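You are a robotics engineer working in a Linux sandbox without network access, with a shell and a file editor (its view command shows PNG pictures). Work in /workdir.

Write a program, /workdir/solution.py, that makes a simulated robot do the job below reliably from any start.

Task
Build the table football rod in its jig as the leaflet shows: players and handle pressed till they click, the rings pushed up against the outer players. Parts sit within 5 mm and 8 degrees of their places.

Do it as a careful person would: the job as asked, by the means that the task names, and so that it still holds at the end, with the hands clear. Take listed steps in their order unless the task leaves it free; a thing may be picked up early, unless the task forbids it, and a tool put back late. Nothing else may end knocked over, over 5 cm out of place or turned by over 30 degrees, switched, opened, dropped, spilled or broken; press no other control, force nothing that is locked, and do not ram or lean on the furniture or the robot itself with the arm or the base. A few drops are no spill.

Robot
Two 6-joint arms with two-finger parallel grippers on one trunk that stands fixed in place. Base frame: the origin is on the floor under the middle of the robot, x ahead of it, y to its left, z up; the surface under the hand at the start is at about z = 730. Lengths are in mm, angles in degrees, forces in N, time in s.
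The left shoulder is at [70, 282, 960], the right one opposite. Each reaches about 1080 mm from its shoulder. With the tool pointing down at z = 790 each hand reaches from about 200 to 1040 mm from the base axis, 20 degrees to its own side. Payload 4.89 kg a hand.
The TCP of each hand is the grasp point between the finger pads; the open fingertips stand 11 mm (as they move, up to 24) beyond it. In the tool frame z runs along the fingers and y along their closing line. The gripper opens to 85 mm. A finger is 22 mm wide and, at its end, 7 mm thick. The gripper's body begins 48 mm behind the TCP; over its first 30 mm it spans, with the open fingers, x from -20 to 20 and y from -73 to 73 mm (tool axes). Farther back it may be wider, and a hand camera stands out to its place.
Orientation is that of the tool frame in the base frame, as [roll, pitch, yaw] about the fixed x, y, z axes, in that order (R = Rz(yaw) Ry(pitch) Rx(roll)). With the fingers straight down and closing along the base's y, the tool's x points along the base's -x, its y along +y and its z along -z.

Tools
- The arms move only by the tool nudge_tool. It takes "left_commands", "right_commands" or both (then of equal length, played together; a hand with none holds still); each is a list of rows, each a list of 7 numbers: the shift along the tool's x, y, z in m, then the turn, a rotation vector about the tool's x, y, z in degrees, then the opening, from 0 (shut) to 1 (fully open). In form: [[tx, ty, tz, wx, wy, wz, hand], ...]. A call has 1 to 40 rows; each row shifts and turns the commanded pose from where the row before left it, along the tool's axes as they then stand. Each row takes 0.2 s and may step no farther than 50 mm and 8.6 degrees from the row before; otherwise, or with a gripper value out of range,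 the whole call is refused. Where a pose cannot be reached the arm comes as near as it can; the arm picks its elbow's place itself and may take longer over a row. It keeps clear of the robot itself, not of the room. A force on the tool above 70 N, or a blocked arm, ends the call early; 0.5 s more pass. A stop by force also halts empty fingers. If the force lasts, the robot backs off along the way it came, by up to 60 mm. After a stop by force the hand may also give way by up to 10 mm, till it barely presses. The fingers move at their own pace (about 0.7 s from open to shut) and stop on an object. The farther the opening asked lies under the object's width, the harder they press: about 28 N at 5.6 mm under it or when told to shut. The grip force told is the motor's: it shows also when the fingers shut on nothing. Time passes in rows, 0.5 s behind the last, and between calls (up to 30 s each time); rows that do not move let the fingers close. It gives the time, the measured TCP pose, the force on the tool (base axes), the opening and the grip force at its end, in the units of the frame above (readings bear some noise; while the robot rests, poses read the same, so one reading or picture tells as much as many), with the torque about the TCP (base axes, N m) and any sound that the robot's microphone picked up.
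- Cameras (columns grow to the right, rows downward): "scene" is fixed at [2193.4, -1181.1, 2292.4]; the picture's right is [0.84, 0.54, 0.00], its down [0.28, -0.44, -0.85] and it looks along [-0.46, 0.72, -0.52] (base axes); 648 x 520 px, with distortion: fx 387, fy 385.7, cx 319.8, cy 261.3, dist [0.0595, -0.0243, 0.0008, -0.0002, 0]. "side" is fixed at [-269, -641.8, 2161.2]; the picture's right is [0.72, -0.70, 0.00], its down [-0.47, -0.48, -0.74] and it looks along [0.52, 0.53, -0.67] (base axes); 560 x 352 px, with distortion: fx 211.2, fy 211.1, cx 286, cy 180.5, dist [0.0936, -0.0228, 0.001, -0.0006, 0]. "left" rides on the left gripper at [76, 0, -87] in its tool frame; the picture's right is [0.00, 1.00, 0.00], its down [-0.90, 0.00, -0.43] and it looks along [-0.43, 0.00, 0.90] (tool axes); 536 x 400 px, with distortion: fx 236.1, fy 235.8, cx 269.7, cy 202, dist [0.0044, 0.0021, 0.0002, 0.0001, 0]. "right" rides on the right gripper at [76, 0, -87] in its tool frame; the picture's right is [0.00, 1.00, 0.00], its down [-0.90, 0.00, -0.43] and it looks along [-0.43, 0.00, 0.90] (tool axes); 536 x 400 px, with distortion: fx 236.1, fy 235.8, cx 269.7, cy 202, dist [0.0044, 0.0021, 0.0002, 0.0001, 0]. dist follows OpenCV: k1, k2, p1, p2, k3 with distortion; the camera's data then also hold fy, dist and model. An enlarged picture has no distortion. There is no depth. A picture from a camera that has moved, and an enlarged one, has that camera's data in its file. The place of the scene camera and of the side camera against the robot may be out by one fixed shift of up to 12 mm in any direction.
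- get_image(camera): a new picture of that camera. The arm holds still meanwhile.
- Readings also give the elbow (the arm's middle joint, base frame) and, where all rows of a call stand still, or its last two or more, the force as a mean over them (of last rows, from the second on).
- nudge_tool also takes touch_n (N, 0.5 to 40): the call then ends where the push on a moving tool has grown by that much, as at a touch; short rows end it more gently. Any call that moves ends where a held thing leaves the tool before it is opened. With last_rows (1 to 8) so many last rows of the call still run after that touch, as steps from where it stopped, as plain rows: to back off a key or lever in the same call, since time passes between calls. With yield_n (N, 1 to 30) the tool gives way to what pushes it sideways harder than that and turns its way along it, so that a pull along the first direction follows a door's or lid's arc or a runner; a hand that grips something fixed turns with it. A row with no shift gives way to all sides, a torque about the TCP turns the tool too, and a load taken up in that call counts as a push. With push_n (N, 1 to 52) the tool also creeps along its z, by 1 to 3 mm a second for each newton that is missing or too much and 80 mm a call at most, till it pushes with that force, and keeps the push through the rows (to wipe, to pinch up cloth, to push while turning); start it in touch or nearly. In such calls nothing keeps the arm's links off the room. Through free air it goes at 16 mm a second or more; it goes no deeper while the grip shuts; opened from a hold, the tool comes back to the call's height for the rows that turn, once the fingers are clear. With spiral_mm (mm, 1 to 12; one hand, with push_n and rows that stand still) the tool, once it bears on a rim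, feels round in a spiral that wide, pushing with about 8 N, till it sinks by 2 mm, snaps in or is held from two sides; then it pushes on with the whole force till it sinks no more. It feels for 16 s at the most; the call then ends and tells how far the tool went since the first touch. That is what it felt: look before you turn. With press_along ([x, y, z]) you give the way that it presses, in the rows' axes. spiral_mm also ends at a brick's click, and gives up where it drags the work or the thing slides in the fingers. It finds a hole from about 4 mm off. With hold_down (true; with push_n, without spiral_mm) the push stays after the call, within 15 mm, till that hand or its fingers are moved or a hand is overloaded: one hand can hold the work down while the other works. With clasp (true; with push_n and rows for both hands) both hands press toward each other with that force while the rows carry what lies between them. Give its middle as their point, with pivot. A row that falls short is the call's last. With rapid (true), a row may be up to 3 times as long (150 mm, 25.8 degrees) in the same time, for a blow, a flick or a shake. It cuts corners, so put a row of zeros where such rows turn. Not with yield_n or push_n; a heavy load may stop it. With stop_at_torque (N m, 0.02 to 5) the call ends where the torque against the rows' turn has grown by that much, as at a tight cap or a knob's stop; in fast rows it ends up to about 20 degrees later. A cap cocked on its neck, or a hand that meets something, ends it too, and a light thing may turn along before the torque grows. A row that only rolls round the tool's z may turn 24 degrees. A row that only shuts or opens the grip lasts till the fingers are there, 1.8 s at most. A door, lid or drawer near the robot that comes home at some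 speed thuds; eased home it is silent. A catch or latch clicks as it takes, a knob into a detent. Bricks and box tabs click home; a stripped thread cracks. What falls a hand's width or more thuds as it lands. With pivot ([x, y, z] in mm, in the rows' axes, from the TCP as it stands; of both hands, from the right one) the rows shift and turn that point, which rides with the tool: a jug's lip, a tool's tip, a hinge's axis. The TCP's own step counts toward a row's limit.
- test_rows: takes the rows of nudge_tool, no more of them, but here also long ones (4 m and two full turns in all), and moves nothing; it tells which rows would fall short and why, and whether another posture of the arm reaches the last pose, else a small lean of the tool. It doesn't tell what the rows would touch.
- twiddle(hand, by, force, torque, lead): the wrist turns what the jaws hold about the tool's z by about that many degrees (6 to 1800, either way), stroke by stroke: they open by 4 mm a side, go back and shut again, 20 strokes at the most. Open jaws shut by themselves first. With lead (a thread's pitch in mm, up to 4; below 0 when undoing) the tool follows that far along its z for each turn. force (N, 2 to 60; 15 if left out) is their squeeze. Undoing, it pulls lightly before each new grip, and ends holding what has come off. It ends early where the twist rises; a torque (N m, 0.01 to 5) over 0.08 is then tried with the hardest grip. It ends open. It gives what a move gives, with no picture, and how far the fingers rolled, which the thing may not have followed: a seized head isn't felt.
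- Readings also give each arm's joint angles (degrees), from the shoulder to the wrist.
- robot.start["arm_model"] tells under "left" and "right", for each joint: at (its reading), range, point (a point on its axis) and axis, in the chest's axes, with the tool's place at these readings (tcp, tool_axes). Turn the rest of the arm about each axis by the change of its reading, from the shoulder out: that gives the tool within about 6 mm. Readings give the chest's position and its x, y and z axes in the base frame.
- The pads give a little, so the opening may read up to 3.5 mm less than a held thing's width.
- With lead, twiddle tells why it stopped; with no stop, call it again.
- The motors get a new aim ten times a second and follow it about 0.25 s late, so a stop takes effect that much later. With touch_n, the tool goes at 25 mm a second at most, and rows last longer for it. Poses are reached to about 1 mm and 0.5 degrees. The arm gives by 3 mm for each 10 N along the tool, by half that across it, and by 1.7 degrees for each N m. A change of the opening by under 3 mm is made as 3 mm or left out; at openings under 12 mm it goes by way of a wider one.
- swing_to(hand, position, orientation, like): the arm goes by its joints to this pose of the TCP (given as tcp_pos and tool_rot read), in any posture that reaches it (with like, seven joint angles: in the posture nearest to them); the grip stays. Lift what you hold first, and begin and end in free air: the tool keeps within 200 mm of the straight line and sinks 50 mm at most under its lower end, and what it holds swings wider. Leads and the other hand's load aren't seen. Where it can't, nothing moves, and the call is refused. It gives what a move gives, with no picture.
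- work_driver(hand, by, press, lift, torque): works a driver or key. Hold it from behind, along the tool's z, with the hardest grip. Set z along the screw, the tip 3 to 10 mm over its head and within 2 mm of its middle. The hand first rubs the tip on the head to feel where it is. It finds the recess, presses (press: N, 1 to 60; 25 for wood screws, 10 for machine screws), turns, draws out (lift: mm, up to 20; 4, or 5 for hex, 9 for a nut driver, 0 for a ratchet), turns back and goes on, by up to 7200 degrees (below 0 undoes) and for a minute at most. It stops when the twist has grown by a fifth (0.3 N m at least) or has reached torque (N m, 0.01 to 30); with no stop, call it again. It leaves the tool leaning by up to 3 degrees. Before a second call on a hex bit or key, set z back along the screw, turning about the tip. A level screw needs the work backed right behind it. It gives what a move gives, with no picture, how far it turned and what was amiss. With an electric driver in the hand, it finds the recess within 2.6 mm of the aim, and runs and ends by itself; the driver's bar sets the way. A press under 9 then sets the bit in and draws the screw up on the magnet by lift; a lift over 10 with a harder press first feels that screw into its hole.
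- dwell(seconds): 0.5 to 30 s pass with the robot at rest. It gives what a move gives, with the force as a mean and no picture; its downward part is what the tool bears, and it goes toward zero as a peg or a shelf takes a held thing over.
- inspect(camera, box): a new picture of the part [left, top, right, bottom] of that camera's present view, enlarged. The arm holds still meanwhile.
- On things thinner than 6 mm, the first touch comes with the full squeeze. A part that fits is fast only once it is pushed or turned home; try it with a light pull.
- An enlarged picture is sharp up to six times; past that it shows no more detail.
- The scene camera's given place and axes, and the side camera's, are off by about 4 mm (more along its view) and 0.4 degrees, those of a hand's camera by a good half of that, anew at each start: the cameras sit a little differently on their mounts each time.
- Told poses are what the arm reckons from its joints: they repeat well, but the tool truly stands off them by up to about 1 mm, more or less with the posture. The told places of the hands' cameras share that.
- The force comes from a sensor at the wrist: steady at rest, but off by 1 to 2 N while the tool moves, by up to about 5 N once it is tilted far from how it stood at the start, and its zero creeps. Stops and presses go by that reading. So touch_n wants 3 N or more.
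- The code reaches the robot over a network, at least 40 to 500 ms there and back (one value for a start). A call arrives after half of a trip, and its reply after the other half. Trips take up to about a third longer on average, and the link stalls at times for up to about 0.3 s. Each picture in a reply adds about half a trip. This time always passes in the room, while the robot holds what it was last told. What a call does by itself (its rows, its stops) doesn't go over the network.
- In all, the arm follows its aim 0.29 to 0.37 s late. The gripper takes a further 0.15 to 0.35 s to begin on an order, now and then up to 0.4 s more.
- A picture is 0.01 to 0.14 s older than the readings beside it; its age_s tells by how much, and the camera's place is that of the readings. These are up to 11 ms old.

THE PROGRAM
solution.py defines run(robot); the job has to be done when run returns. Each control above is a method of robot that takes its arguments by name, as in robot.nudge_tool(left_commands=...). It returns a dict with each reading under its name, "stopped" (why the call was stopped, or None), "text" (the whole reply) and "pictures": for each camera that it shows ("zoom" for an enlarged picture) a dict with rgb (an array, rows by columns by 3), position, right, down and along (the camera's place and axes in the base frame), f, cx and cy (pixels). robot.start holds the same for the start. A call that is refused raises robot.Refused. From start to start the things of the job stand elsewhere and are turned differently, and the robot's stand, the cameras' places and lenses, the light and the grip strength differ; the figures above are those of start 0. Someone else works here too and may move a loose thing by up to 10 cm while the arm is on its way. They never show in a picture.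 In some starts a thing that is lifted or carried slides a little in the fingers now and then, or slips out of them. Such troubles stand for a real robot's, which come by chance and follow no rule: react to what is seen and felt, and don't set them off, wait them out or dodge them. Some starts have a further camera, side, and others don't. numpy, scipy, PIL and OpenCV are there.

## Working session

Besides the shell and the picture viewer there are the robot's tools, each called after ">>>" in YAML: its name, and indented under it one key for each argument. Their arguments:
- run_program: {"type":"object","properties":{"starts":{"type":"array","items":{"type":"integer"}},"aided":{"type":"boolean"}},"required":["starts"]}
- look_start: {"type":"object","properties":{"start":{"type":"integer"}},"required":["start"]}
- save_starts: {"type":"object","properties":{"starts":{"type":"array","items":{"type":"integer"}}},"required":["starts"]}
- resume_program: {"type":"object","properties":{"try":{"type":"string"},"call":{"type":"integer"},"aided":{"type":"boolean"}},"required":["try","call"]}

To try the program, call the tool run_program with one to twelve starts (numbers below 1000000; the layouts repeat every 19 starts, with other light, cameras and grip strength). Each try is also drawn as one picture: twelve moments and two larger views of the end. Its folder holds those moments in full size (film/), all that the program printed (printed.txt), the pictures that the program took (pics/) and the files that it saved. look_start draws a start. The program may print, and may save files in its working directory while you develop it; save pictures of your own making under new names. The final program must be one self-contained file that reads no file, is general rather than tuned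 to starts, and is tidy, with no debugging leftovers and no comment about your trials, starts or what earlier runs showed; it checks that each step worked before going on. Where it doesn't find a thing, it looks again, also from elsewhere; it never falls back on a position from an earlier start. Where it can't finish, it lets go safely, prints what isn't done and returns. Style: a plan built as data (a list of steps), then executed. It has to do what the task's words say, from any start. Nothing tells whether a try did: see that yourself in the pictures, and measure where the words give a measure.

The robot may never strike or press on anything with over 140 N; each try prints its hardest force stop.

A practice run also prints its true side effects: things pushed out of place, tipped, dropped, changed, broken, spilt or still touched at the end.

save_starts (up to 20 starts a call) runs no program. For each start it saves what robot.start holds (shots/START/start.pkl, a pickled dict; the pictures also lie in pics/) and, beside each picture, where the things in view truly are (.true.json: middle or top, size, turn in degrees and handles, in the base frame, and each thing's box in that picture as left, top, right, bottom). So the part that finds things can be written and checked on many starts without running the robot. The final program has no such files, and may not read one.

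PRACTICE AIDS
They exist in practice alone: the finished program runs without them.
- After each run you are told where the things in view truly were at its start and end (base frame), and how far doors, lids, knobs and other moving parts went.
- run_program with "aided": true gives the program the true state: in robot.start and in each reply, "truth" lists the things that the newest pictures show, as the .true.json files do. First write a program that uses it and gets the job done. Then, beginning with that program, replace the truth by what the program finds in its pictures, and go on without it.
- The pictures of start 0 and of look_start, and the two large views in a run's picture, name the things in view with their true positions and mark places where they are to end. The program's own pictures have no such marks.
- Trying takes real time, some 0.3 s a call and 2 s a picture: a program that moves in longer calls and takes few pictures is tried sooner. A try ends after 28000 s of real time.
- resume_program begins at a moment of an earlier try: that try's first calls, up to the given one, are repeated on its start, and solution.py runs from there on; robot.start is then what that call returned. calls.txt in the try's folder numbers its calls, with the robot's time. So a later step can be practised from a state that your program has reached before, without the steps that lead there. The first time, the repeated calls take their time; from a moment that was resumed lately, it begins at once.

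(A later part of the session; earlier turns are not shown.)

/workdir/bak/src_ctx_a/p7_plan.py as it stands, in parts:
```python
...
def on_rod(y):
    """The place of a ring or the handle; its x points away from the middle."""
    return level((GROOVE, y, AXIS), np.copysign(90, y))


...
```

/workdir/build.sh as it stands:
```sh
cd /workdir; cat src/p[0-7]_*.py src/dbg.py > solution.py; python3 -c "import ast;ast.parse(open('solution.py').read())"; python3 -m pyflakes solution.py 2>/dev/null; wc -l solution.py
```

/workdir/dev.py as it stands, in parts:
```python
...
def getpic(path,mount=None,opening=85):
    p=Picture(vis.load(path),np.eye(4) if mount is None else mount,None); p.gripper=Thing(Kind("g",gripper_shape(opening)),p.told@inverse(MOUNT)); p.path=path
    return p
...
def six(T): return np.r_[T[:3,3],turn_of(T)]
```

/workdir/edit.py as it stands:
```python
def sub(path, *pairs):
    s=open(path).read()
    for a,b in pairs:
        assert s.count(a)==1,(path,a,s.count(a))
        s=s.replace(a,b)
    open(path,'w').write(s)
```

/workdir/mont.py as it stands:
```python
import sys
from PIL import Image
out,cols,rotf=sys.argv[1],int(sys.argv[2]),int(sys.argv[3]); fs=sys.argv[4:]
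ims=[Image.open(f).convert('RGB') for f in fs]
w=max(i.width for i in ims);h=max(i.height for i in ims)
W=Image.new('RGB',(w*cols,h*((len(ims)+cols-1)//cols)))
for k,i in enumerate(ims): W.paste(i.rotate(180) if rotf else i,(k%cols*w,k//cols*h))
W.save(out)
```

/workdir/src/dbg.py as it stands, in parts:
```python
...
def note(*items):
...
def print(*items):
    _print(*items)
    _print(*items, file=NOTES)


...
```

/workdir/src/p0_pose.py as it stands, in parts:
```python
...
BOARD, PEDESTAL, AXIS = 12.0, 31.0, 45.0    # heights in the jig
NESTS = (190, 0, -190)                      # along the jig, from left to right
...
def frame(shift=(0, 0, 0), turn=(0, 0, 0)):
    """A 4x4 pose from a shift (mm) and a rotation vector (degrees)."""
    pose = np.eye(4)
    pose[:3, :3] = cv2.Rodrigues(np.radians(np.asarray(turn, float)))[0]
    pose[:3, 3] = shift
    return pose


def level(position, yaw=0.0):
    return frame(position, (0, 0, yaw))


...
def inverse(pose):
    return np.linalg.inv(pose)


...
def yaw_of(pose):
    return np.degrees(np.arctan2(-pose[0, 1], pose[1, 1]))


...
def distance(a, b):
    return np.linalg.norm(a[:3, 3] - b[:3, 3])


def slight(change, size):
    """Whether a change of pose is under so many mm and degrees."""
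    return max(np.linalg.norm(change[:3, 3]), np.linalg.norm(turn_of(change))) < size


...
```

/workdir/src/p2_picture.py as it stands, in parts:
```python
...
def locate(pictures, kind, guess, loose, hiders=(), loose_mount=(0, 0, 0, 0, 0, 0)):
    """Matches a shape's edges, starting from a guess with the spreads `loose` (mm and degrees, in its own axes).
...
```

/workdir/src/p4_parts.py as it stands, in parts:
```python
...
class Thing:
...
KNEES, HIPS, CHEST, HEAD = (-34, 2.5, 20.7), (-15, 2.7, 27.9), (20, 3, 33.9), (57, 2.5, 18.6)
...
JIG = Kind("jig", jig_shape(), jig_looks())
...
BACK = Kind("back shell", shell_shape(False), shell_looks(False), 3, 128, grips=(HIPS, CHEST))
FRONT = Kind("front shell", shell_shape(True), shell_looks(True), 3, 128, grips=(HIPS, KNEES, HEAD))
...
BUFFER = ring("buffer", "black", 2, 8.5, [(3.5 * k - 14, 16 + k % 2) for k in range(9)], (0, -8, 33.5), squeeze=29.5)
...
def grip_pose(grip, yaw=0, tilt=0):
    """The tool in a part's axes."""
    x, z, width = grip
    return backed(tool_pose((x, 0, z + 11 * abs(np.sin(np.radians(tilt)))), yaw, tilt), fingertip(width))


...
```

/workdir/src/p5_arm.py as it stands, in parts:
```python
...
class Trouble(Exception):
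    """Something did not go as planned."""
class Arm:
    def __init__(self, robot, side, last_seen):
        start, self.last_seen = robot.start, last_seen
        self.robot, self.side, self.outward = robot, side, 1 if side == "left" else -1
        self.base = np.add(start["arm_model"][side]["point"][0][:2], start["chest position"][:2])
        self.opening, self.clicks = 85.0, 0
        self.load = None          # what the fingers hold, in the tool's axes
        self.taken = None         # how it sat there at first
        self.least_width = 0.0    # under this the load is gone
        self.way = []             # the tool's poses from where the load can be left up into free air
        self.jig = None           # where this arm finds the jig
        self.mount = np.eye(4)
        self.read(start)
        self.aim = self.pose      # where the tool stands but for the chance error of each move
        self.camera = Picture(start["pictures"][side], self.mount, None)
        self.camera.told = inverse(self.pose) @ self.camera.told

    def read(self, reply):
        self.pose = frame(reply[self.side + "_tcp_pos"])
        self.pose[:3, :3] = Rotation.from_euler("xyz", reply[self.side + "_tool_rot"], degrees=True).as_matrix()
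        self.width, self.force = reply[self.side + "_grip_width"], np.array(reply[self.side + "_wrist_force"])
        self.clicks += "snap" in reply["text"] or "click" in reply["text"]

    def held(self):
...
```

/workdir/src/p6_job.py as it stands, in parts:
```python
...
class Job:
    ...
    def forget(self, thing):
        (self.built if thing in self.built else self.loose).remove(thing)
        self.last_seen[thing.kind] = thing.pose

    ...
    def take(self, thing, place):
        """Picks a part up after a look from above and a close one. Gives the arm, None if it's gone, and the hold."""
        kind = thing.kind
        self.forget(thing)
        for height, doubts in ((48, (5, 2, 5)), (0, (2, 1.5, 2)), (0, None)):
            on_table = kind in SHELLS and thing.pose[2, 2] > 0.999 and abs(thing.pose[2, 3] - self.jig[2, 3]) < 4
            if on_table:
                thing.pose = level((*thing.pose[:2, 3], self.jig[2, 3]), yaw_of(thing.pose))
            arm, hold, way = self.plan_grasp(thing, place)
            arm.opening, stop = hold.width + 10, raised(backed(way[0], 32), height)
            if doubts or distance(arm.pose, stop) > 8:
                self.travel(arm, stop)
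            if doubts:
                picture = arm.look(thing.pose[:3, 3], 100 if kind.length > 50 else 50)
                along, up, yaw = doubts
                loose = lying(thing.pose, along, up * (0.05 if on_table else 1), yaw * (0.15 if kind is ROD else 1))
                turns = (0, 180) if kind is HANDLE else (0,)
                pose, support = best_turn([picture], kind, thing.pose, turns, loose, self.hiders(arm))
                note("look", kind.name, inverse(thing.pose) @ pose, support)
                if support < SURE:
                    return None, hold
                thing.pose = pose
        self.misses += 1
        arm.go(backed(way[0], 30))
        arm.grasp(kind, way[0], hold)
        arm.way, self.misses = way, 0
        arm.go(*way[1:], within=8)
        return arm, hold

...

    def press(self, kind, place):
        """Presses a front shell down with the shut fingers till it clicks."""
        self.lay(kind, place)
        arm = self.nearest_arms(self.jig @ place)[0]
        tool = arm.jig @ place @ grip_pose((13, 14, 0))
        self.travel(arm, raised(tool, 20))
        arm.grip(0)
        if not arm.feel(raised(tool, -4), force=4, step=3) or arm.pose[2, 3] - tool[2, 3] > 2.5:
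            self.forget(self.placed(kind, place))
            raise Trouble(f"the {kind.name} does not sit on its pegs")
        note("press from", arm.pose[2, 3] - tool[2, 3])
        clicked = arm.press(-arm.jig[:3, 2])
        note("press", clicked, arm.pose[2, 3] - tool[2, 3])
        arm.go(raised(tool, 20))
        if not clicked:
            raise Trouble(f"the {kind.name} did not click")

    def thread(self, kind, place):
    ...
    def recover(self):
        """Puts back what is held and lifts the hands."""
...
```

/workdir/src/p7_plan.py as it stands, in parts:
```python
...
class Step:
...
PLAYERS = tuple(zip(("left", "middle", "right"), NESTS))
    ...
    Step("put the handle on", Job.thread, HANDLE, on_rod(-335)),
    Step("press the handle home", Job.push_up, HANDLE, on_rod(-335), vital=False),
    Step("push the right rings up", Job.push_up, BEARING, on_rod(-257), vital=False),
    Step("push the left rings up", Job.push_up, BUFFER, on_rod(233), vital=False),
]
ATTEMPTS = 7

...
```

```bash
cd /workdir && python3 - <<'E'
from edit import sub
sub('src/p5_arm.py',
('''        self.opening, self.clicks = 85.0, 0
''','''        self.opening = 85.0
        self.clicks = self.pops = 0
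'''),
('''        self.clicks += "snap" in reply["text"] or "click" in reply["text"]
''','''        heard = reply["text"].partition("heard:")[2].partition("\\n")[0]
        self.clicks += "snap" in heard or "click" in heard
        self.pops += heard.count("pop")
'''))
sub('src/p6_job.py',
('''            if doubts or distance(arm.pose, stop) > 8:''','''            if doubts or not slight(inverse(arm.pose) @ stop, 8):'''),
('''    def press(self, kind, place):
        """Presses a front shell down with the shut fingers till it clicks."""''',
'''    def press(self, kind, place, must_click=True):
        """Presses a front shell down with the shut fingers till it clicks."""'''),
('''        if not clicked:
            raise Trouble(f"the {kind.name} did not click")
''','''        if must_click and not clicked:
            raise Trouble(f"the {kind.name} did not click")

    def joints(self):
        """How many parts have clicked home and not popped open since."""
        return sum(arm.clicks - arm.pops for arm in self.arms.values())

    def press_again(self, kind, place):
        """Presses a player once more while one of them is open; a pop does not tell which."""
        if self.joints() < len(NESTS):
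            self.press(kind, place, must_click=False)

    def count_joints(self, *_):
        if self.joints() <= len(NESTS):
            raise Trouble("a player or the handle is not clicked home")
'''))
sub('src/p7_plan.py',
('''    Step("press the handle home",''','''    *(Step(f"press the {name} player if it has popped open", Job.press_again, FRONT, level((0, y, AXIS)), vital=False)
      for name, y in PLAYERS),
    Step("press the handle home",'''),
('''on_rod(233), vital=False),
''','''on_rod(233), vital=False),
    Step("make sure that the players and the handle hold", Job.count_joints),
'''))
E
bash build.sh; cat res.py; cat exp3.py
```

```text
1753 solution.py
"""python3 res.py RUN 'step text' [exp.py]: builds a solution.py that resumes at that step"""
import sys,glob,pickle,base64,zlib,subprocess
subprocess.run('bash build.sh',shell=True)
d=glob.glob(f'runs/{sys.argv[1]}*')[0]; S=pickle.load(open(d+'/states.pkl','rb'))
k=[k for k in S if sys.argv[2] in k][0]; st=dict(S[k],step=k)
with open('solution.py','a') as f:
    f.write('\nRESUME = %r\n'%base64.b64encode(zlib.compress(pickle.dumps((st,S['start'])))).decode())
    if len(sys.argv)>3: f.write(open(sys.argv[3]).read())
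print(d,k,'call',st['call'])
def experiment(job, spy):
    FRONT.grips = (KNEES,)
    _grasp = Arm.grasp
    rolls = [11, -11]
    def grasp(self, kind, tool, hold):
        roll = rolls.pop() if rolls else 0
        t = tool @ frame((0, 0, 20)) @ frame(turn=(roll, 0, 0)) @ frame((0, 0, -21))
        self.go(backed(t, 25))
        _grasp(self, kind, t, hold)
    Arm.grasp = grasp
    for s in PLAN:
        if any(k in s.text for k in ("middle front", "middle player", "right front", "right player")):
            carry_out(job, s)
```

>>> run_program:
  starts: [411,417]
  aided: true

```text
start 411: the program ran to its end; ended at 635 s after 389 calls; force stops 0; side effects: none; picture: runs/055_start411/film.png
truly, at the start (base frame, mm): player back shell middle [468.0, 264.0, 739.0], turned -123.0 degrees; player back shell middle [434.0, -75.0, 739.0], turned -169.0 degrees; player back shell middle [538.0, -362.0, 739.0], turned 45.0 degrees; football rod middle [731.0, -80.0, 758.0], turned 0.0 degrees; spacer middle [672.0, 74.0, 749.0], turned 0.0 degrees; buffer middle [672.0, -74.0, 751.0], turned 91.0 degrees; spacer middle [672.0, 149.0, 749.0], turned 0.0 degrees; buffer middle [672.0, -139.0, 751.0], turned -90.0 degrees; bearing middle [672.0, 5.0, 753.0], turned 180.0 degrees; player front shell middle [660.0, 278.0, 737.0], turned 84.0 degrees; player front shell middle [422.0, 67.0, 737.0], turned -125.0 degrees; player front shell middle [514.0, -508.0, 737.0], turned -110.0 degrees; rod handle middle [672.0, -255.0, 750.0], turned -2.0 degrees; leaflet middle [896.0, -113.0, 863.0], turned -84.0 degrees
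truly, at the end (base frame, mm): player back shell middle [556.0, 149.0, 770.0], turned -90.0 degrees; player back shell middle [556.0, -39.0, 770.0], turned -90.0 degrees; player back shell middle [557.0, -230.0, 770.0], turned -90.0 degrees; football rod middle [576.0, -73.0, 775.0], turned -180.0 degrees; spacer middle [576.0, -253.0, 774.0], turned 0.0 degrees; buffer middle [575.0, 192.0, 774.0], turned -2.0 degrees; spacer middle [575.0, 172.0, 774.0], turned 0.0 degrees; buffer middle [576.0, -273.0, 774.0], turned 0.0 degrees; bearing middle [576.0, -297.0, 774.0], turned 0.0 degrees; player front shell middle [556.0, 149.0, 782.0], turned -90.0 degrees; player front shell middle [556.0, -40.0, 782.0], turned -90.0 degrees; player front shell middle [557.0, -230.0, 782.0], turned -90.0 degrees; rod handle middle [576.0, -373.0, 774.0], turned 1.0 degrees; wash nozzle middle [470.0, -890.0, 746.0], turned -90.0 degrees
The rod is built.

start 417: the program ran to its end; ended at 795 s after 446 calls; force stops 0; side effects: none; picture: runs/055_start417/film.png
truly, at the start (base frame, mm): player back shell middle [370.0, 328.0, 739.0], turned 141.0 degrees; player back shell middle [348.0, -118.0, 739.0], turned 53.0 degrees; player back shell middle [538.0, -396.0, 739.0], turned 177.0 degrees; football rod middle [681.0, -30.0, 758.0], turned 0.0 degrees; spacer middle [622.0, 124.0, 749.0], turned 0.0 degrees; buffer middle [622.0, -24.0, 751.0], turned 91.0 degrees; spacer middle [622.0, 199.0, 749.0], turned 0.0 degrees; buffer middle [622.0, -89.0, 751.0], turned -90.0 degrees; bearing middle [622.0, 55.0, 753.0], turned 180.0 degrees; player front shell middle [513.0, 325.0, 737.0], turned 60.0 degrees; player front shell middle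 [365.0, 105.0, 737.0], turned -4.0 degrees; player front shell middle [318.0, -324.0, 737.0], turned -13.0 degrees; rod handle middle [622.0, -205.0, 750.0], turned -2.0 degrees; leaflet middle [869.0, -17.0, 863.0], turned -90.0 degrees
truly, at the end (base frame, mm): player back shell middle [506.0, 199.0, 770.0], turned -90.0 degrees; player back shell middle [506.0, 11.0, 770.0], turned -90.0 degrees; player back shell middle [505.0, -180.0, 770.0], turned -90.0 degrees; football rod middle [525.0, -23.0, 775.0], turned 180.0 degrees; spacer middle [524.0, -203.0, 774.0], turned 0.0 degrees; buffer middle [526.0, 242.0, 774.0], turned 3.0 degrees; spacer middle [525.0, 222.0, 774.0], turned 19.0 degrees; buffer middle [525.0, -223.0, 774.0], turned 0.0 degrees; bearing middle [525.0, -247.0, 774.0], turned 0.0 degrees; player front shell middle [506.0, 199.0, 782.0], turned -90.0 degrees; player front shell middle [506.0, 11.0, 782.0], turned -90.0 degrees; player front shell middle [505.0, -180.0, 782.0], turned -90.0 degrees; rod handle middle [524.0, -323.0, 774.0], turned 0.0 degrees; wash nozzle middle [420.0, -840.0, 746.0], turned -90.0 degrees; wash nozzle middle [480.0, -840.0, 746.0], turned -90.0 degrees; wash nozzle middle [540.0, -840.0, 746.0], turned -90.0 degrees
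Trouble in 'lay the middle back shell': the back shell slipped out of the fingers
Trouble in 'lay the middle back shell': the back shell slipped out of the fingers
The rod is built.
```

```bash
cd /workdir && grep -E '^(calibrate|felt)' runs/055_start417/notes.txt; awk '/STEP lay the left back/{n++} n>=1' runs/055_start417/notes.txt | grep -v -E 'looks|TRUTH|^AT' | head -70 | cut -c1-170; grep -c 'heard: snap' runs/055*/notes.txt
```

```text
felt 0.33
calibrate left (506.5 10.0 729.8 | -0.0 0.0 -0.0) 0.79 (0.8 -0.9 1.2 | 0.1 0.2 0.1)
felt 0.81
calibrate right (505.3 9.5 729.6 | 0.0 -0.0 0.0) 0.76 (0.4 -0.3 -6.6 | -0.0 0.1 0.1)
STEP lay the left back shell
look back shell (0.5 -0.2 -0.0 | 0.0 0.0 0.0) 0.94
look back shell (0.4 0.1 0.0 | 0.0 0.0 -0.0) 1.02
grasp left (379.9 339.7 755.7 | -162.4 -77.1 -0.0) 28.00 hold (-15.0 0.0 26.6 | 0.0 180.0 0.0) 0.00
      TRUE player back shell [507.0, 200.0, 795.0] -91.00 0 [786.0, 804.0]
load back shell (1.6 -0.1 0.1 | -0.0 -0.3 -0.0) 0.78 wide (2.0 -0.0 -0.1 | 0.5 -0.9 0.0) 0.79
target (0.5 -0.1 -0.1 | -0.0 -0.0 0.0) 0.73
seat (-0.3 -0.1 -0.0 | 0.1 -0.3 -0.1) [0.5 -0.1 1.1]
      TRUE player back shell [506.0, 200.0, 770.0] -90.00 0 [761.0, 779.0]
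confirm back shell (0.1 -0.0 0.3 | 0.0 0.2 -0.1) 1.04
STEP lay the middle back shell
look back shell (-0.8 -1.5 -0.0 | 0.0 0.0 -0.2) 1.01
look back shell (0.2 0.0 -0.0 | 0.0 0.0 -0.1) 1.00
grasp left (361.2 -127.2 756.8 | 170.5 -57.7 0.1) 28.00 hold (-15.0 0.0 26.6 | 0.0 180.0 0.0) 0.00
      CALL 69 180.00 stopped in row 32 (left hand): the held thing left the tool; the commanded pose is now the measured  
Trouble in 'lay the middle back shell': the back shell slipped out of the fingers
STEP lay the middle back shell
      TRUE player back shell [494.0, -37.0, 760.0] 20.00 168 [738.0, 782.0]
examine back shell (506.5 9.7 749.6 | 0.0 0.0 -0.2) -> (495.0 -38.0 769.0 | -138.8 96.5 10.5) 0.90
examine back shell (495.0 -38.0 749.6 | 0.0 0.0 109.9) -> (495.2 -37.8 769.1 | -140.8 98.2 9.9) 0.92
look back shell (0.5 0.4 -0.8 | 0.0 0.1 0.0) 0.93
look back shell (-0.3 -0.2 0.1 | -0.0 0.0 -0.0) 0.93
grasp left (490.2 -27.1 784.7 | -99.3 -142.1 -12.7) 28.00 hold (-15.0 -0.0 -12.6 | 0.0 0.0 180.0) 80
      CALL 97 231.20 stopped in row 8 (left hand): the held thing left the tool; the commanded pose is now the measured o 
Trouble in 'lay the middle back shell': the back shell slipped out of the fingers
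STEP lay the middle back shell
      TRUE player back shell [519.0, -35.0, 760.0] 157.00 10 [739.0, 781.0]
examine back shell (479.8 1.1 749.6 | 0.0 0.0 147.1) -> (521.3 -32.4 751.4 | 7.9 10.8 -113.0) 0.91
examine back shell (521.3 -32.4 749.6 | -0.0 -0.0 -113.0) -> (521.4 -32.5 750.9 | 7.2 10.8 -113.2) 0.91
look back shell (0.6 -0.0 -0.2 | -0.1 0.0 -0.2) 1.03
look back shell (0.3 0.1 0.1 | -0.0 -0.0 0.0) 1.02
grasp left (513.2 -56.5 773.6 | -143.5 -92.8 -8.7) 34.00 hold (20.0 0.0 26.6 | 0.0 180.0 0.0) 2.00
      TRUE player back shell [507.0, 10.0, 794.0] -90.00 0 [784.0, 803.0]
load back shell (1.5 -0.1 0.1 | -0.0 0.1 0.2) 0.75 wide (2.7 -0.0 -0.0 | 0.2 -3.8 -0.0) 0.76
target (0.1 -0.2 -0.0 | -0.0 0.0 0.0) 0.72
seat (-0.3 -0.2 -0.2 | -0.0 0.1 -0.2) [0.4 0.7 1.5]
      TRUE player back shell [506.0, 9.0, 770.0] -90.00 0 [761.0, 779.0]
confirm back shell (0.2 0.1 0.0 | 0.0 0.5 -0.0) 1.01
STEP lay the right back shell
look back shell (-0.3 -0.5 -0.0 | 0.0 0.0 -0.1) 1.03
look back shell (-0.2 0.0 -0.0 | 0.0 0.0 -0.1) 1.00
grasp right (539.3 -381.2 756.2 | -130.4 -124.0 0.1) 28.00 hold (-15.0 0.0 26.6 | 0.0 180.0 0.0) 0.00
      TRUE player back shell [505.0, -180.0, 794.0] -90.00 0 [785.0, 803.0]
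load back shell (0.4 0.3 0.0 | -0.0 -0.3 -0.1) 0.84 wide (0.6 0.2 -0.2 | -0.2 -0.6 -0.1) 0.80
target (-0.1 0.2 0.0 | 0.0 0.0 0.0) 0.75
seat (-0.1 0.1 -0.1 | 0.4 -0.3 -0.0) [0.2 0.1 0.7]
      TRUE player back shell [506.0, -181.0, 770.0] -90.00 0 [761.0, 779.0]
confirm back shell (-0.9 -0.4 1.0 | -0.0 0.6 -0.2) 0.96
STEP lay the rod
look rod (0.5 -0.4 0.7 | 0.0 0.0 -0.1) 0.99
look rod (-0.1 0.2 -0.1 | 0.0 0.0 -0.0) 0.99
grasp right (678.4 -30.7 771.3 | 121.0 121.2 12.6) 15.60 hold (-0.0 0.0 14.0 | 0.0 180.0 0.0) 0.00
      TRUE football rod [525.0, -25.0, 799.0] -178.00 90 [786.0, 811.0]
load rod (-0.4 0.5 -0.0 | -0.0 -0.1 0.1) 0.88 wide (-0.1 0.5 -0.0 | -0.0 -1.0 0.1) 0.89
target (-0.1 0.1 0.0 | -0.0 -0.0 0.0) 0.86
seat (0.7 0.5 0.4 | 0.0 -0.0 -0.1) [0.2 0.0 -2.2]
      TRUE football rod [526.0, -24.0, 775.0] 180.00 90 [763.0, 786.0]
confirm rod (-0.9 0.1 -1.0 | -0.0 0.0 -0.1) 0.85
STEP lay the left front shell
look front shell (-0.2 1.0 0.0 | 0.0 0.0 -0.6) 0.97
look front shell (-0.1 0.5 0.0 | 0.0 0.0 0.0) 0.99
grasp left (465.4 353.3 755.9 | 173.6 -46.2 0.0) 20.00 hold (57.0 0.0 26.5 | 0.0 180.0 0.0) 4.00
      TRUE player front shell [508.0, 157.0, 806.0] -90.00 0 [799.0, 813.0]
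load front shell (2.1 0.4 0.1 | -0.0 -0.1 0.0) 0.86 wide (2.1 0.2 0.5 | -1.0 0.2 -0.0) 0.85
target (0.8 -0.0 0.3 | -0.0 0.0 -0.1) 0.71
seat (0.0 -0.3 -1.4 | -0.1 0.0 0.1) [-0.3 0.1 1.5]
      TRUE player front shell [507.0, 199.0, 783.0] -90.00 1 [775.0, 791.0]
confirm front shell (-0.1 -0.5 1.6 | 0.0 0.1 -0.0) 1.02
STEP press the left player shut
press from 1.38
runs/055_start411/notes.txt:4
runs/055_start417/notes.txt:4
```

```bash
cd /workdir && export OMP_NUM_THREADS=1 && cat off.py | head -30; cat > t37.py <<'E'
from off import *
d='runs/053_start417/pics/'
M=np.eye(4); cal=[getpic(d+f'{n:03}_left.png',M) for n in (22,24,27,30)]
ms=[]
for shift in product((0,-5,5),(0,-6,6),(0,)):
    M[:]=np.eye(4)
    m=locate(cal,JIG,level((505.6,10,730))@frame(shift),(2.5,2.5,2.5,.1,.1,.5),loose_mount=(2.5,2.5,2.5,.4,.4,.4)); ms.append((*m,M.copy())); print(six(m[0]),round(m[1],2),six(M))
j,_,M[:]=max(ms,key=lambda m:m[1]); j[2,3]=729.8
for _ in range(2): j,s=locate(cal,JIG,j,(1,1,0,.05,.05,.2),loose_mount=(1,1,1,.15,.15,.15))
print('cal',six(j),s,six(M))
tight=np.array([1.5,.6,.3,0,.4,.4]); wide=tight*(4,1,14,0,12,1)+(0,.4,0,7,0,0)
for a in (69,77,86,92,99,122,129,135,142,148,155,186):
    pics=[getpic(d+f'{a:03}_left.png',M,28),getpic(d+f'{a+1:03}_zoom.png',M,28)]
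    tool=pics[0].gripper.pose; g=tool@inverse(grip_pose(HIPS,0))
    if abs(yaw_of(g))>90: g=tool@inverse(grip_pose(HIPS,180))
    o=[locate(pics,BACK,g,s,[]) for s in (tight,wide)]
    t=locate(pics,JIG,j,(.5,.5,.2,0,0,.05),[Thing(BACK,g)])
    print(a,'nominal',np.round(six(g),1),' | '.join('%s %.2f'%(np.round(six(inverse(g)@p),1),s) for p,s in o),'jig',np.round(six(inverse(j)@t[0])[:2],1),round(t[1],2))
E
python3 t37.py; P=runs/053_start417/pics; python3 mont.py v/a.png 3 0 $P/{070,078,123,156,162,168}_zoom.png
```

```text
from dev import *
import pickle
def note(*a): pass
for f in sorted(glob.glob('/workdir/src/p[5-7]_*.py')): exec(compile(open(f).read(),f,'exec'))
KINDS={k.name:k for k in (JIG,LEAFLET,ROD,*SHELLS,*RINGS,HANDLE)}
def offjob(st):
    job=Job.__new__(Job); job.last_seen={}; job.misses=0
    for name in ("fixed","built","loose"): setattr(job,name,[Thing(KINDS[k],p.copy()) for k,p in st[name]])
    job.arm_for=lambda *a: 'arm'
    return job
[506.55   9.85 729.32  -0.     0.01  -0.07] 0.77 [ 0.76 -0.78  1.62  0.17  0.17  0.1 ]
[506.59   9.85 729.36  -0.01   0.02  -0.05] 0.77 [ 0.66 -0.77  1.62  0.17  0.19  0.09]
[506.54   9.85 729.31  -0.     0.01  -0.08] 0.78 [ 0.75 -0.79  1.63  0.16  0.17  0.1 ]
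[506.51   9.84 729.29  -0.01   0.01  -0.09] 0.77 [ 0.78 -0.89  1.63  0.14  0.16  0.12]
[506.52   9.84 729.3   -0.     0.    -0.09] 0.78 [ 0.72 -0.85  1.65  0.15  0.17  0.11]
[506.54   9.84 729.31  -0.01   0.01  -0.07] 0.78 [ 0.71 -0.79  1.63  0.16  0.18  0.1 ]
[506.55   9.85 729.3   -0.01   0.02  -0.07] 0.77 [ 0.72 -0.85  1.64  0.15  0.17  0.1 ]
[506.54   9.84 729.27  -0.01   0.02  -0.07] 0.77 [ 0.76 -0.85  1.66  0.15  0.17  0.1 ]
[506.59   9.86 729.34  -0.01   0.02  -0.05] 0.77 [ 0.71 -0.79  1.62  0.16  0.18  0.08]
cal [506.59   9.85 729.8   -0.03   0.    -0.05] 0.7824187278747559 [ 0.67 -0.95  1.28  0.1   0.19  0.09]
69 nominal [507.3 199.1 783.9   0.   -0.1   0. ] [ 3.7 -0.1  0.2  0.  -0.  -0.2] 0.45 | [ 3.8  0.  -2.1 -1.4  0.5  0.2] 0.59 jig [ 0.4 -0. ] 0.72
77 nominal [502.  199.9 784.3   0.2   0.6   0.1] [-1.5 -0.8 -0.2  0.   0.4  0.2] 0.54 | [ 3.3  0.2 -0.4 -0.1 -7.7  0. ] 0.66 jig [ 0.2 -0.1] 0.66
86 nominal [507.3 199.1 785.   -0.1   0.3   0.1] [ 1.9  0.1  0.2 -0.  -0.9 -0. ] 0.80 | [ 2.5  0.2 -0.3  0.4 -1.8  0.1] 0.89 jig [ 0.4 -0. ] 0.74
92 nominal [503.8 200.5 784.5   0.2   1.3   0.2] [ 1.9  0.1  0.2  0.  -0.9  0. ] 0.71 | [ 4.   0.  -1.4 -0.4 -2.7 -0. ] 0.74 jig [0.1 0.2] 0.7
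99 nominal [504.2 199.9 784.8   0.2   2.5   0.1] [ 2.2  0.1 -0.2  0.  -0.  -0.1] 0.57 | [ 2.5  0.4 -2.4  0.7  2.2  0.1] 0.80 jig [0.4 0. ] 0.77
122 nominal [506.4   9.6 785.6  -0.   -0.2  -0.3] [ 1.9  0.1 -0.   0.  -0.1 -0.1] 0.72 | [ 2.   0.3 -1.8  0.8  1.1 -0. ] 0.77 jig [0.1 0.2] 0.66
129 nominal [505.1   9.3 784.7  -0.1   0.5  -0.4] [ 1.9  0.1 -0.1  0.  -0.  -0.1] 0.68 | [ 1.4 -0.  -2.  -0.4  3.3 -0.1] 0.80 jig [0.3 0.1] 0.66
135 nominal [505.5  10.2 786.8   0.5  -3.3  -0.2] [ 1.7  0.  -0.3  0.   0.1 -0.1] 0.66 | [ 3.   0.2 -1.3 -0.3  3.1  0.1] 0.74 jig [-0.   0.2] 0.7
142 nominal [505.3   9.7 785.2   0.1   0.   -0.1] [ 1.9  0.1 -0.2  0.   0.1 -0.1] 0.63 | [ 1.5  0.  -2.1 -0.3  3.2 -0.1] 0.76 jig [0.  0.2] 0.67
148 nominal [504.    9.7 786.1  -0.6  -0.5   0.1] [ 1.8  0.1 -0.1  0.  -0.1 -0.1] 0.67 | [ 1.5  0.  -2.1 -0.4  3.  -0. ] 0.78 jig [0.2 0.2] 0.65
155 nominal [505.    9.8 785.1   0.1   0.1   0.1] [ 1.7  0.1 -0.2 -0.   0.1 -0.1] 0.57 | [ 1.4 -0.  -2.  -0.5  3.1 -0.1] 0.81 jig [0.4 0.1] 0.7
186 nominal [507.8   9.6 784.9   0.   -0.1  -0.1] [-0.6  0.3 -0.1  0.  -0.1  0.2] 0.80 | [ 0.1  0.1  0.  -0.4 -2.3  0.2] 0.79 jig [0.2 0.1] 0.69
```

View /workdir/v/a.png

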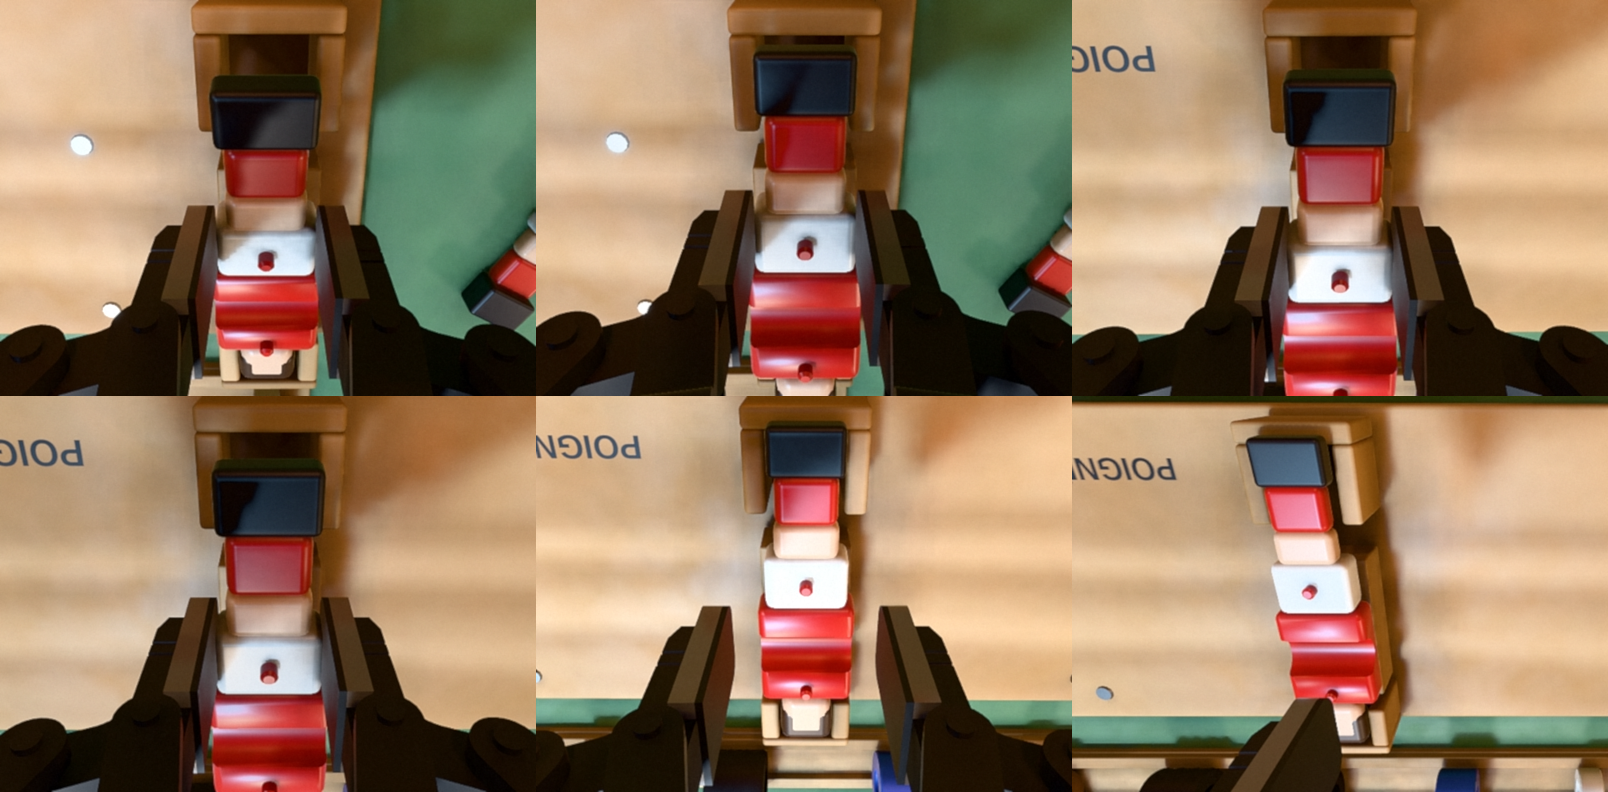

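```bash
cd /workdir && cat > exp4.py <<'E'

def experiment(job, spy):
    global Job, PLAN
    arm = job.arms["right"]
    arm.clicks = 3
    arm.read(spy._r.start)
    arm.aim, arm.opening = arm.pose, arm.width
    job.out = [arm]
    job.forget(next(t for t in job.loose if t.kind is BUFFER))
    job.last_seen[BUFFER] = level((620, -240, 800), 0)
    note("joints", job.joints())
    job.recover()
    Job = lambda robot: job
    PLAN = PLAN[[s.text for s in PLAN].index("thread the right buffer"):]
    _run(spy)
E
python3 res.py 055_start411 'thread the right buffer' exp4.py
```

```text
1753 solution.py
runs/055_start411 thread the right buffer call 300
```

>>> resume_program:
  try: "053_start411"
  call: 349
  aided: true

```text
start 411: the program ran to its end; ended at 960 s after 220 calls; force stops 1, the hardest at 79 N; side effects: none; picture: runs/056_start411/film.png
truly, at the start (base frame, mm): player back shell middle [468.0, 264.0, 739.0], turned -123.0 degrees; player back shell middle [434.0, -75.0, 739.0], turned -169.0 degrees; player back shell middle [538.0, -362.0, 739.0], turned 45.0 degrees; football rod middle [731.0, -80.0, 758.0], turned 0.0 degrees; spacer middle [672.0, 74.0, 749.0], turned 0.0 degrees; buffer middle [672.0, -74.0, 751.0], turned 91.0 degrees; spacer middle [672.0, 149.0, 749.0], turned 0.0 degrees; buffer middle [672.0, -139.0, 751.0], turned -90.0 degrees; bearing middle [672.0, 5.0, 753.0], turned 180.0 degrees; player front shell middle [660.0, 278.0, 737.0], turned 84.0 degrees; player front shell middle [422.0, 67.0, 737.0], turned -125.0 degrees; player front shell middle [514.0, -508.0, 737.0], turned -110.0 degrees; rod handle middle [672.0, -255.0, 750.0], turned -2.0 degrees; leaflet middle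 [896.0, -113.0, 863.0], turned -84.0 degrees
truly, at the end (base frame, mm): player back shell middle [556.0, 149.0, 770.0], turned -90.0 degrees; player back shell middle [556.0, -39.0, 770.0], turned -90.0 degrees; player back shell middle [556.0, -230.0, 770.0], turned -90.0 degrees; football rod middle [575.0, -73.0, 775.0], turned -180.0 degrees; spacer middle [576.0, -253.0, 774.0], turned 0.0 degrees; buffer middle [575.0, 192.0, 774.0], turned 0.0 degrees; spacer middle [575.0, 172.0, 774.0], turned 0.0 degrees; buffer middle [576.0, -273.0, 774.0], turned 0.0 degrees; bearing middle [575.0, -297.0, 774.0], turned 180.0 degrees; player front shell middle [556.0, 149.0, 782.0], turned -90.0 degrees; player front shell middle [556.0, -39.0, 782.0], turned -90.0 degrees; player front shell middle [556.0, -230.0, 782.0], turned -90.0 degrees; rod handle middle [576.0, -373.0, 774.0], turned 180.0 degrees; wash nozzle middle [470.0, -890.0, 746.0], turned -90.0 degrees
Trouble in 'press the right player if it has popped open': the front shell does not sit on its pegs
The rod is built.
```

```bash
cd /workdir && grep -v -E 'looks|TRUTH|^AT' runs/056_start411/notes.txt | cut -c1-170 | awk 'NR<=14 || /STEP press the left player if/{p=1} /STEP thread the bearing/{p=0} NR<=14||p' | head -90
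```

```text
joints 2
STEP thread the right buffer
examine buffer (620.0 -240.0 749.1 | 0.0 0.0 0.0) -> (639.5 -217.2 746.1 | -3.5 0.2 -179.8) 0.76
look buffer (1.3 0.5 -0.7 | 0.0 0.0 -0.5) 0.97
look buffer (-0.5 -0.8 1.3 | 0.0 0.0 0.9) 0.92
grasp right (640.3 -217.1 761.9 | 179.7 0.9 -3.4) 31.40 hold (-0.0 0.0 15.6 | 0.0 180.0 0.0) 0.00
      TRUE buffer [575.0, -400.0, 773.0] -16.00 95 [751.0, 795.0]
load buffer (-2.4 0.5 1.7 | 0.0 3.4 -0.1) 0.61 wide (-2.4 0.5 1.7 | -0.0 3.4 -0.1) 0.76
rod (-1.3 -1.0 -0.0 | -0.0 0.0 0.0) 0.89
enter 0 0 (2.9 0.8 0.3 | -0.1 0.1 0.0) [0.5 -0.4 -0.5]
      TRUE buffer [574.0, -388.0, 771.0] -22.00 96 [749.0, 793.0]
load buffer (-0.6 0.4 -0.6 | -0.0 0.0 0.1) 0.61 wide (-0.9 0.4 0.3 | 0.0 9.4 -0.2) 0.57
load buffer (-0.8 0.5 0.6 | -0.0 9.0 -0.1) 0.56 wide (-0.8 0.5 0.6 | -0.0 9.0 -0.1) 0.69
rod (-1.8 -0.8 -0.0 | -0.0 0.0 0.0) 0.86
enter 0 -1.50 (1.9 0.0 1.6 | -0.2 -0.1 -0.0) [0.9 -0.3 -0.8]
load buffer (0.0 0.4 -0.6 | -0.0 0.1 -0.0) 0.63 wide (-0.6 0.5 1.0 | -0.0 12.0 -0.1) 0.65
load buffer (-0.5 0.6 0.8 | 0.0 11.8 -0.1) 0.53 wide (-0.5 0.6 0.8 | 0.0 11.8 -0.1) 0.71
rod (-2.0 -0.7 0.0 | -0.0 0.0 0.0) 0.91
enter 0 1.50 (11.3 0.4 -4.1 | 0.2 0.3 -0.0) [1.1 0.3 -1.1]
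      TRUE buffer [574.0, -377.0, 774.0] -3.00 91 [754.0, 795.0]
load buffer (-0.5 0.2 0.6 | 0.0 11.8 0.1) 0.57 wide (-0.5 0.2 0.6 | 0.0 11.8 0.1) 0.65
slide (-0.5 -0.6 -0.0 | 0.1 0.1 -0.0) [1.7 -0.9 0.0]
      TRUE buffer [574.0, -276.0, 774.0] 0.00 90 [754.0, 794.0]
gap buffer (1.2 0.1 0.5 | -0.2 0.2 0.0) 0.96 0.57
STEP press the left player if it has popped open
press from 0.08
press False -0.42
STEP press the middle player if it has popped open
press from -0.29
press False -0.29
STEP press the right player if it has popped open
Trouble in 'press the right player if it has popped open': the front shell does not sit on its pegs
STEP press the right player if it has popped open
examine front shell (556.1 -230.2 749.1 | 0.0 0.0 -0.0) -> (555.0 -229.5 777.6 | 0.1 -2.4 2.8) 0.85
look front shell (-0.1 -0.0 -0.3 | -0.0 0.0 -0.3) 0.97
look front shell (0.2 0.1 -0.2 | 0.0 0.0 0.5) 1.04
grasp right (539.2 -230.3 802.5 | -4.5 177.4 -0.2) 28.10 hold (-15.0 0.0 26.6 | 0.0 180.0 0.0) 0.00
      TRUE player front shell [556.0, -188.0, 806.0] -90.00 1 [799.0, 814.0]
load front shell (0.3 -0.1 0.4 | -0.0 -0.3 0.1) 0.82 wide (-0.2 -0.3 1.0 | -0.3 0.0 0.0) 0.84
target (0.2 0.2 0.0 | 0.0 0.0 -0.3) 0.82
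seat (-0.3 -0.1 -1.6 | 0.1 0.1 -0.1) [-0.9 -0.4 0.7]
confirm front shell (-0.4 0.4 1.8 | 0.0 -0.7 -0.1) 1.05
press from 1.08
      CALL 486 906.20 None heard: snap
press True -0.02
STEP press the handle home
      TRUE player front shell [556.0, -230.0, 782.0] -90.00 0 [775.0, 789.0]
gap handle (1.8 0.4 -1.8 | 0.3 -0.2 -0.3) 1.01 0.00
pushed (7.9 -0.0 -0.1 | -0.1 0.1 0.3)
      CALL 501 927.10 None heard: snap
pressed (9.0 0.2 0.2 | -0.1 0.0 0.3)
      TRUE rod handle [576.0, -373.0, 774.0] 180.00 90 [756.0, 793.0]
gap handle (-2.1 0.8 -2.1 | 0.3 -0.2 -0.0) 1.05 0.00
STEP push the right rings up
gap bearing (0.6 -0.4 -1.1 | -0.2 -0.0 0.3) 0.78 0.87
STEP push the left rings up
gap buffer (2.9 0.2 -0.6 | 0.2 0.2 -0.0) 0.91 0.71
pushed (8.0 0.1 0.4 | -0.2 -0.1 -0.1)
pressed (8.0 0.1 0.4 | -0.2 -0.1 -0.1)
      TRUE buffer [575.0, 192.0, 774.0] 0.00 90 [757.0, 791.0]
      TRUE spacer [575.0, 172.0, 774.0] 0.00 90 [755.0, 793.0]
gap buffer (-0.4 0.3 -0.7 | 0.2 0.2 0.0) 0.99 0.76
STEP make sure that the players and the handle hold
The rod is built.
```

```bash
cd /workdir && cp -r src bak/src_$(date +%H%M) && bash build.sh && echo 'DROPS = (77, 0.3, ("spacer", "buffer", "bearing", "handle", "front shell"))' >> solution.py
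```

```text
1753 solution.py
```

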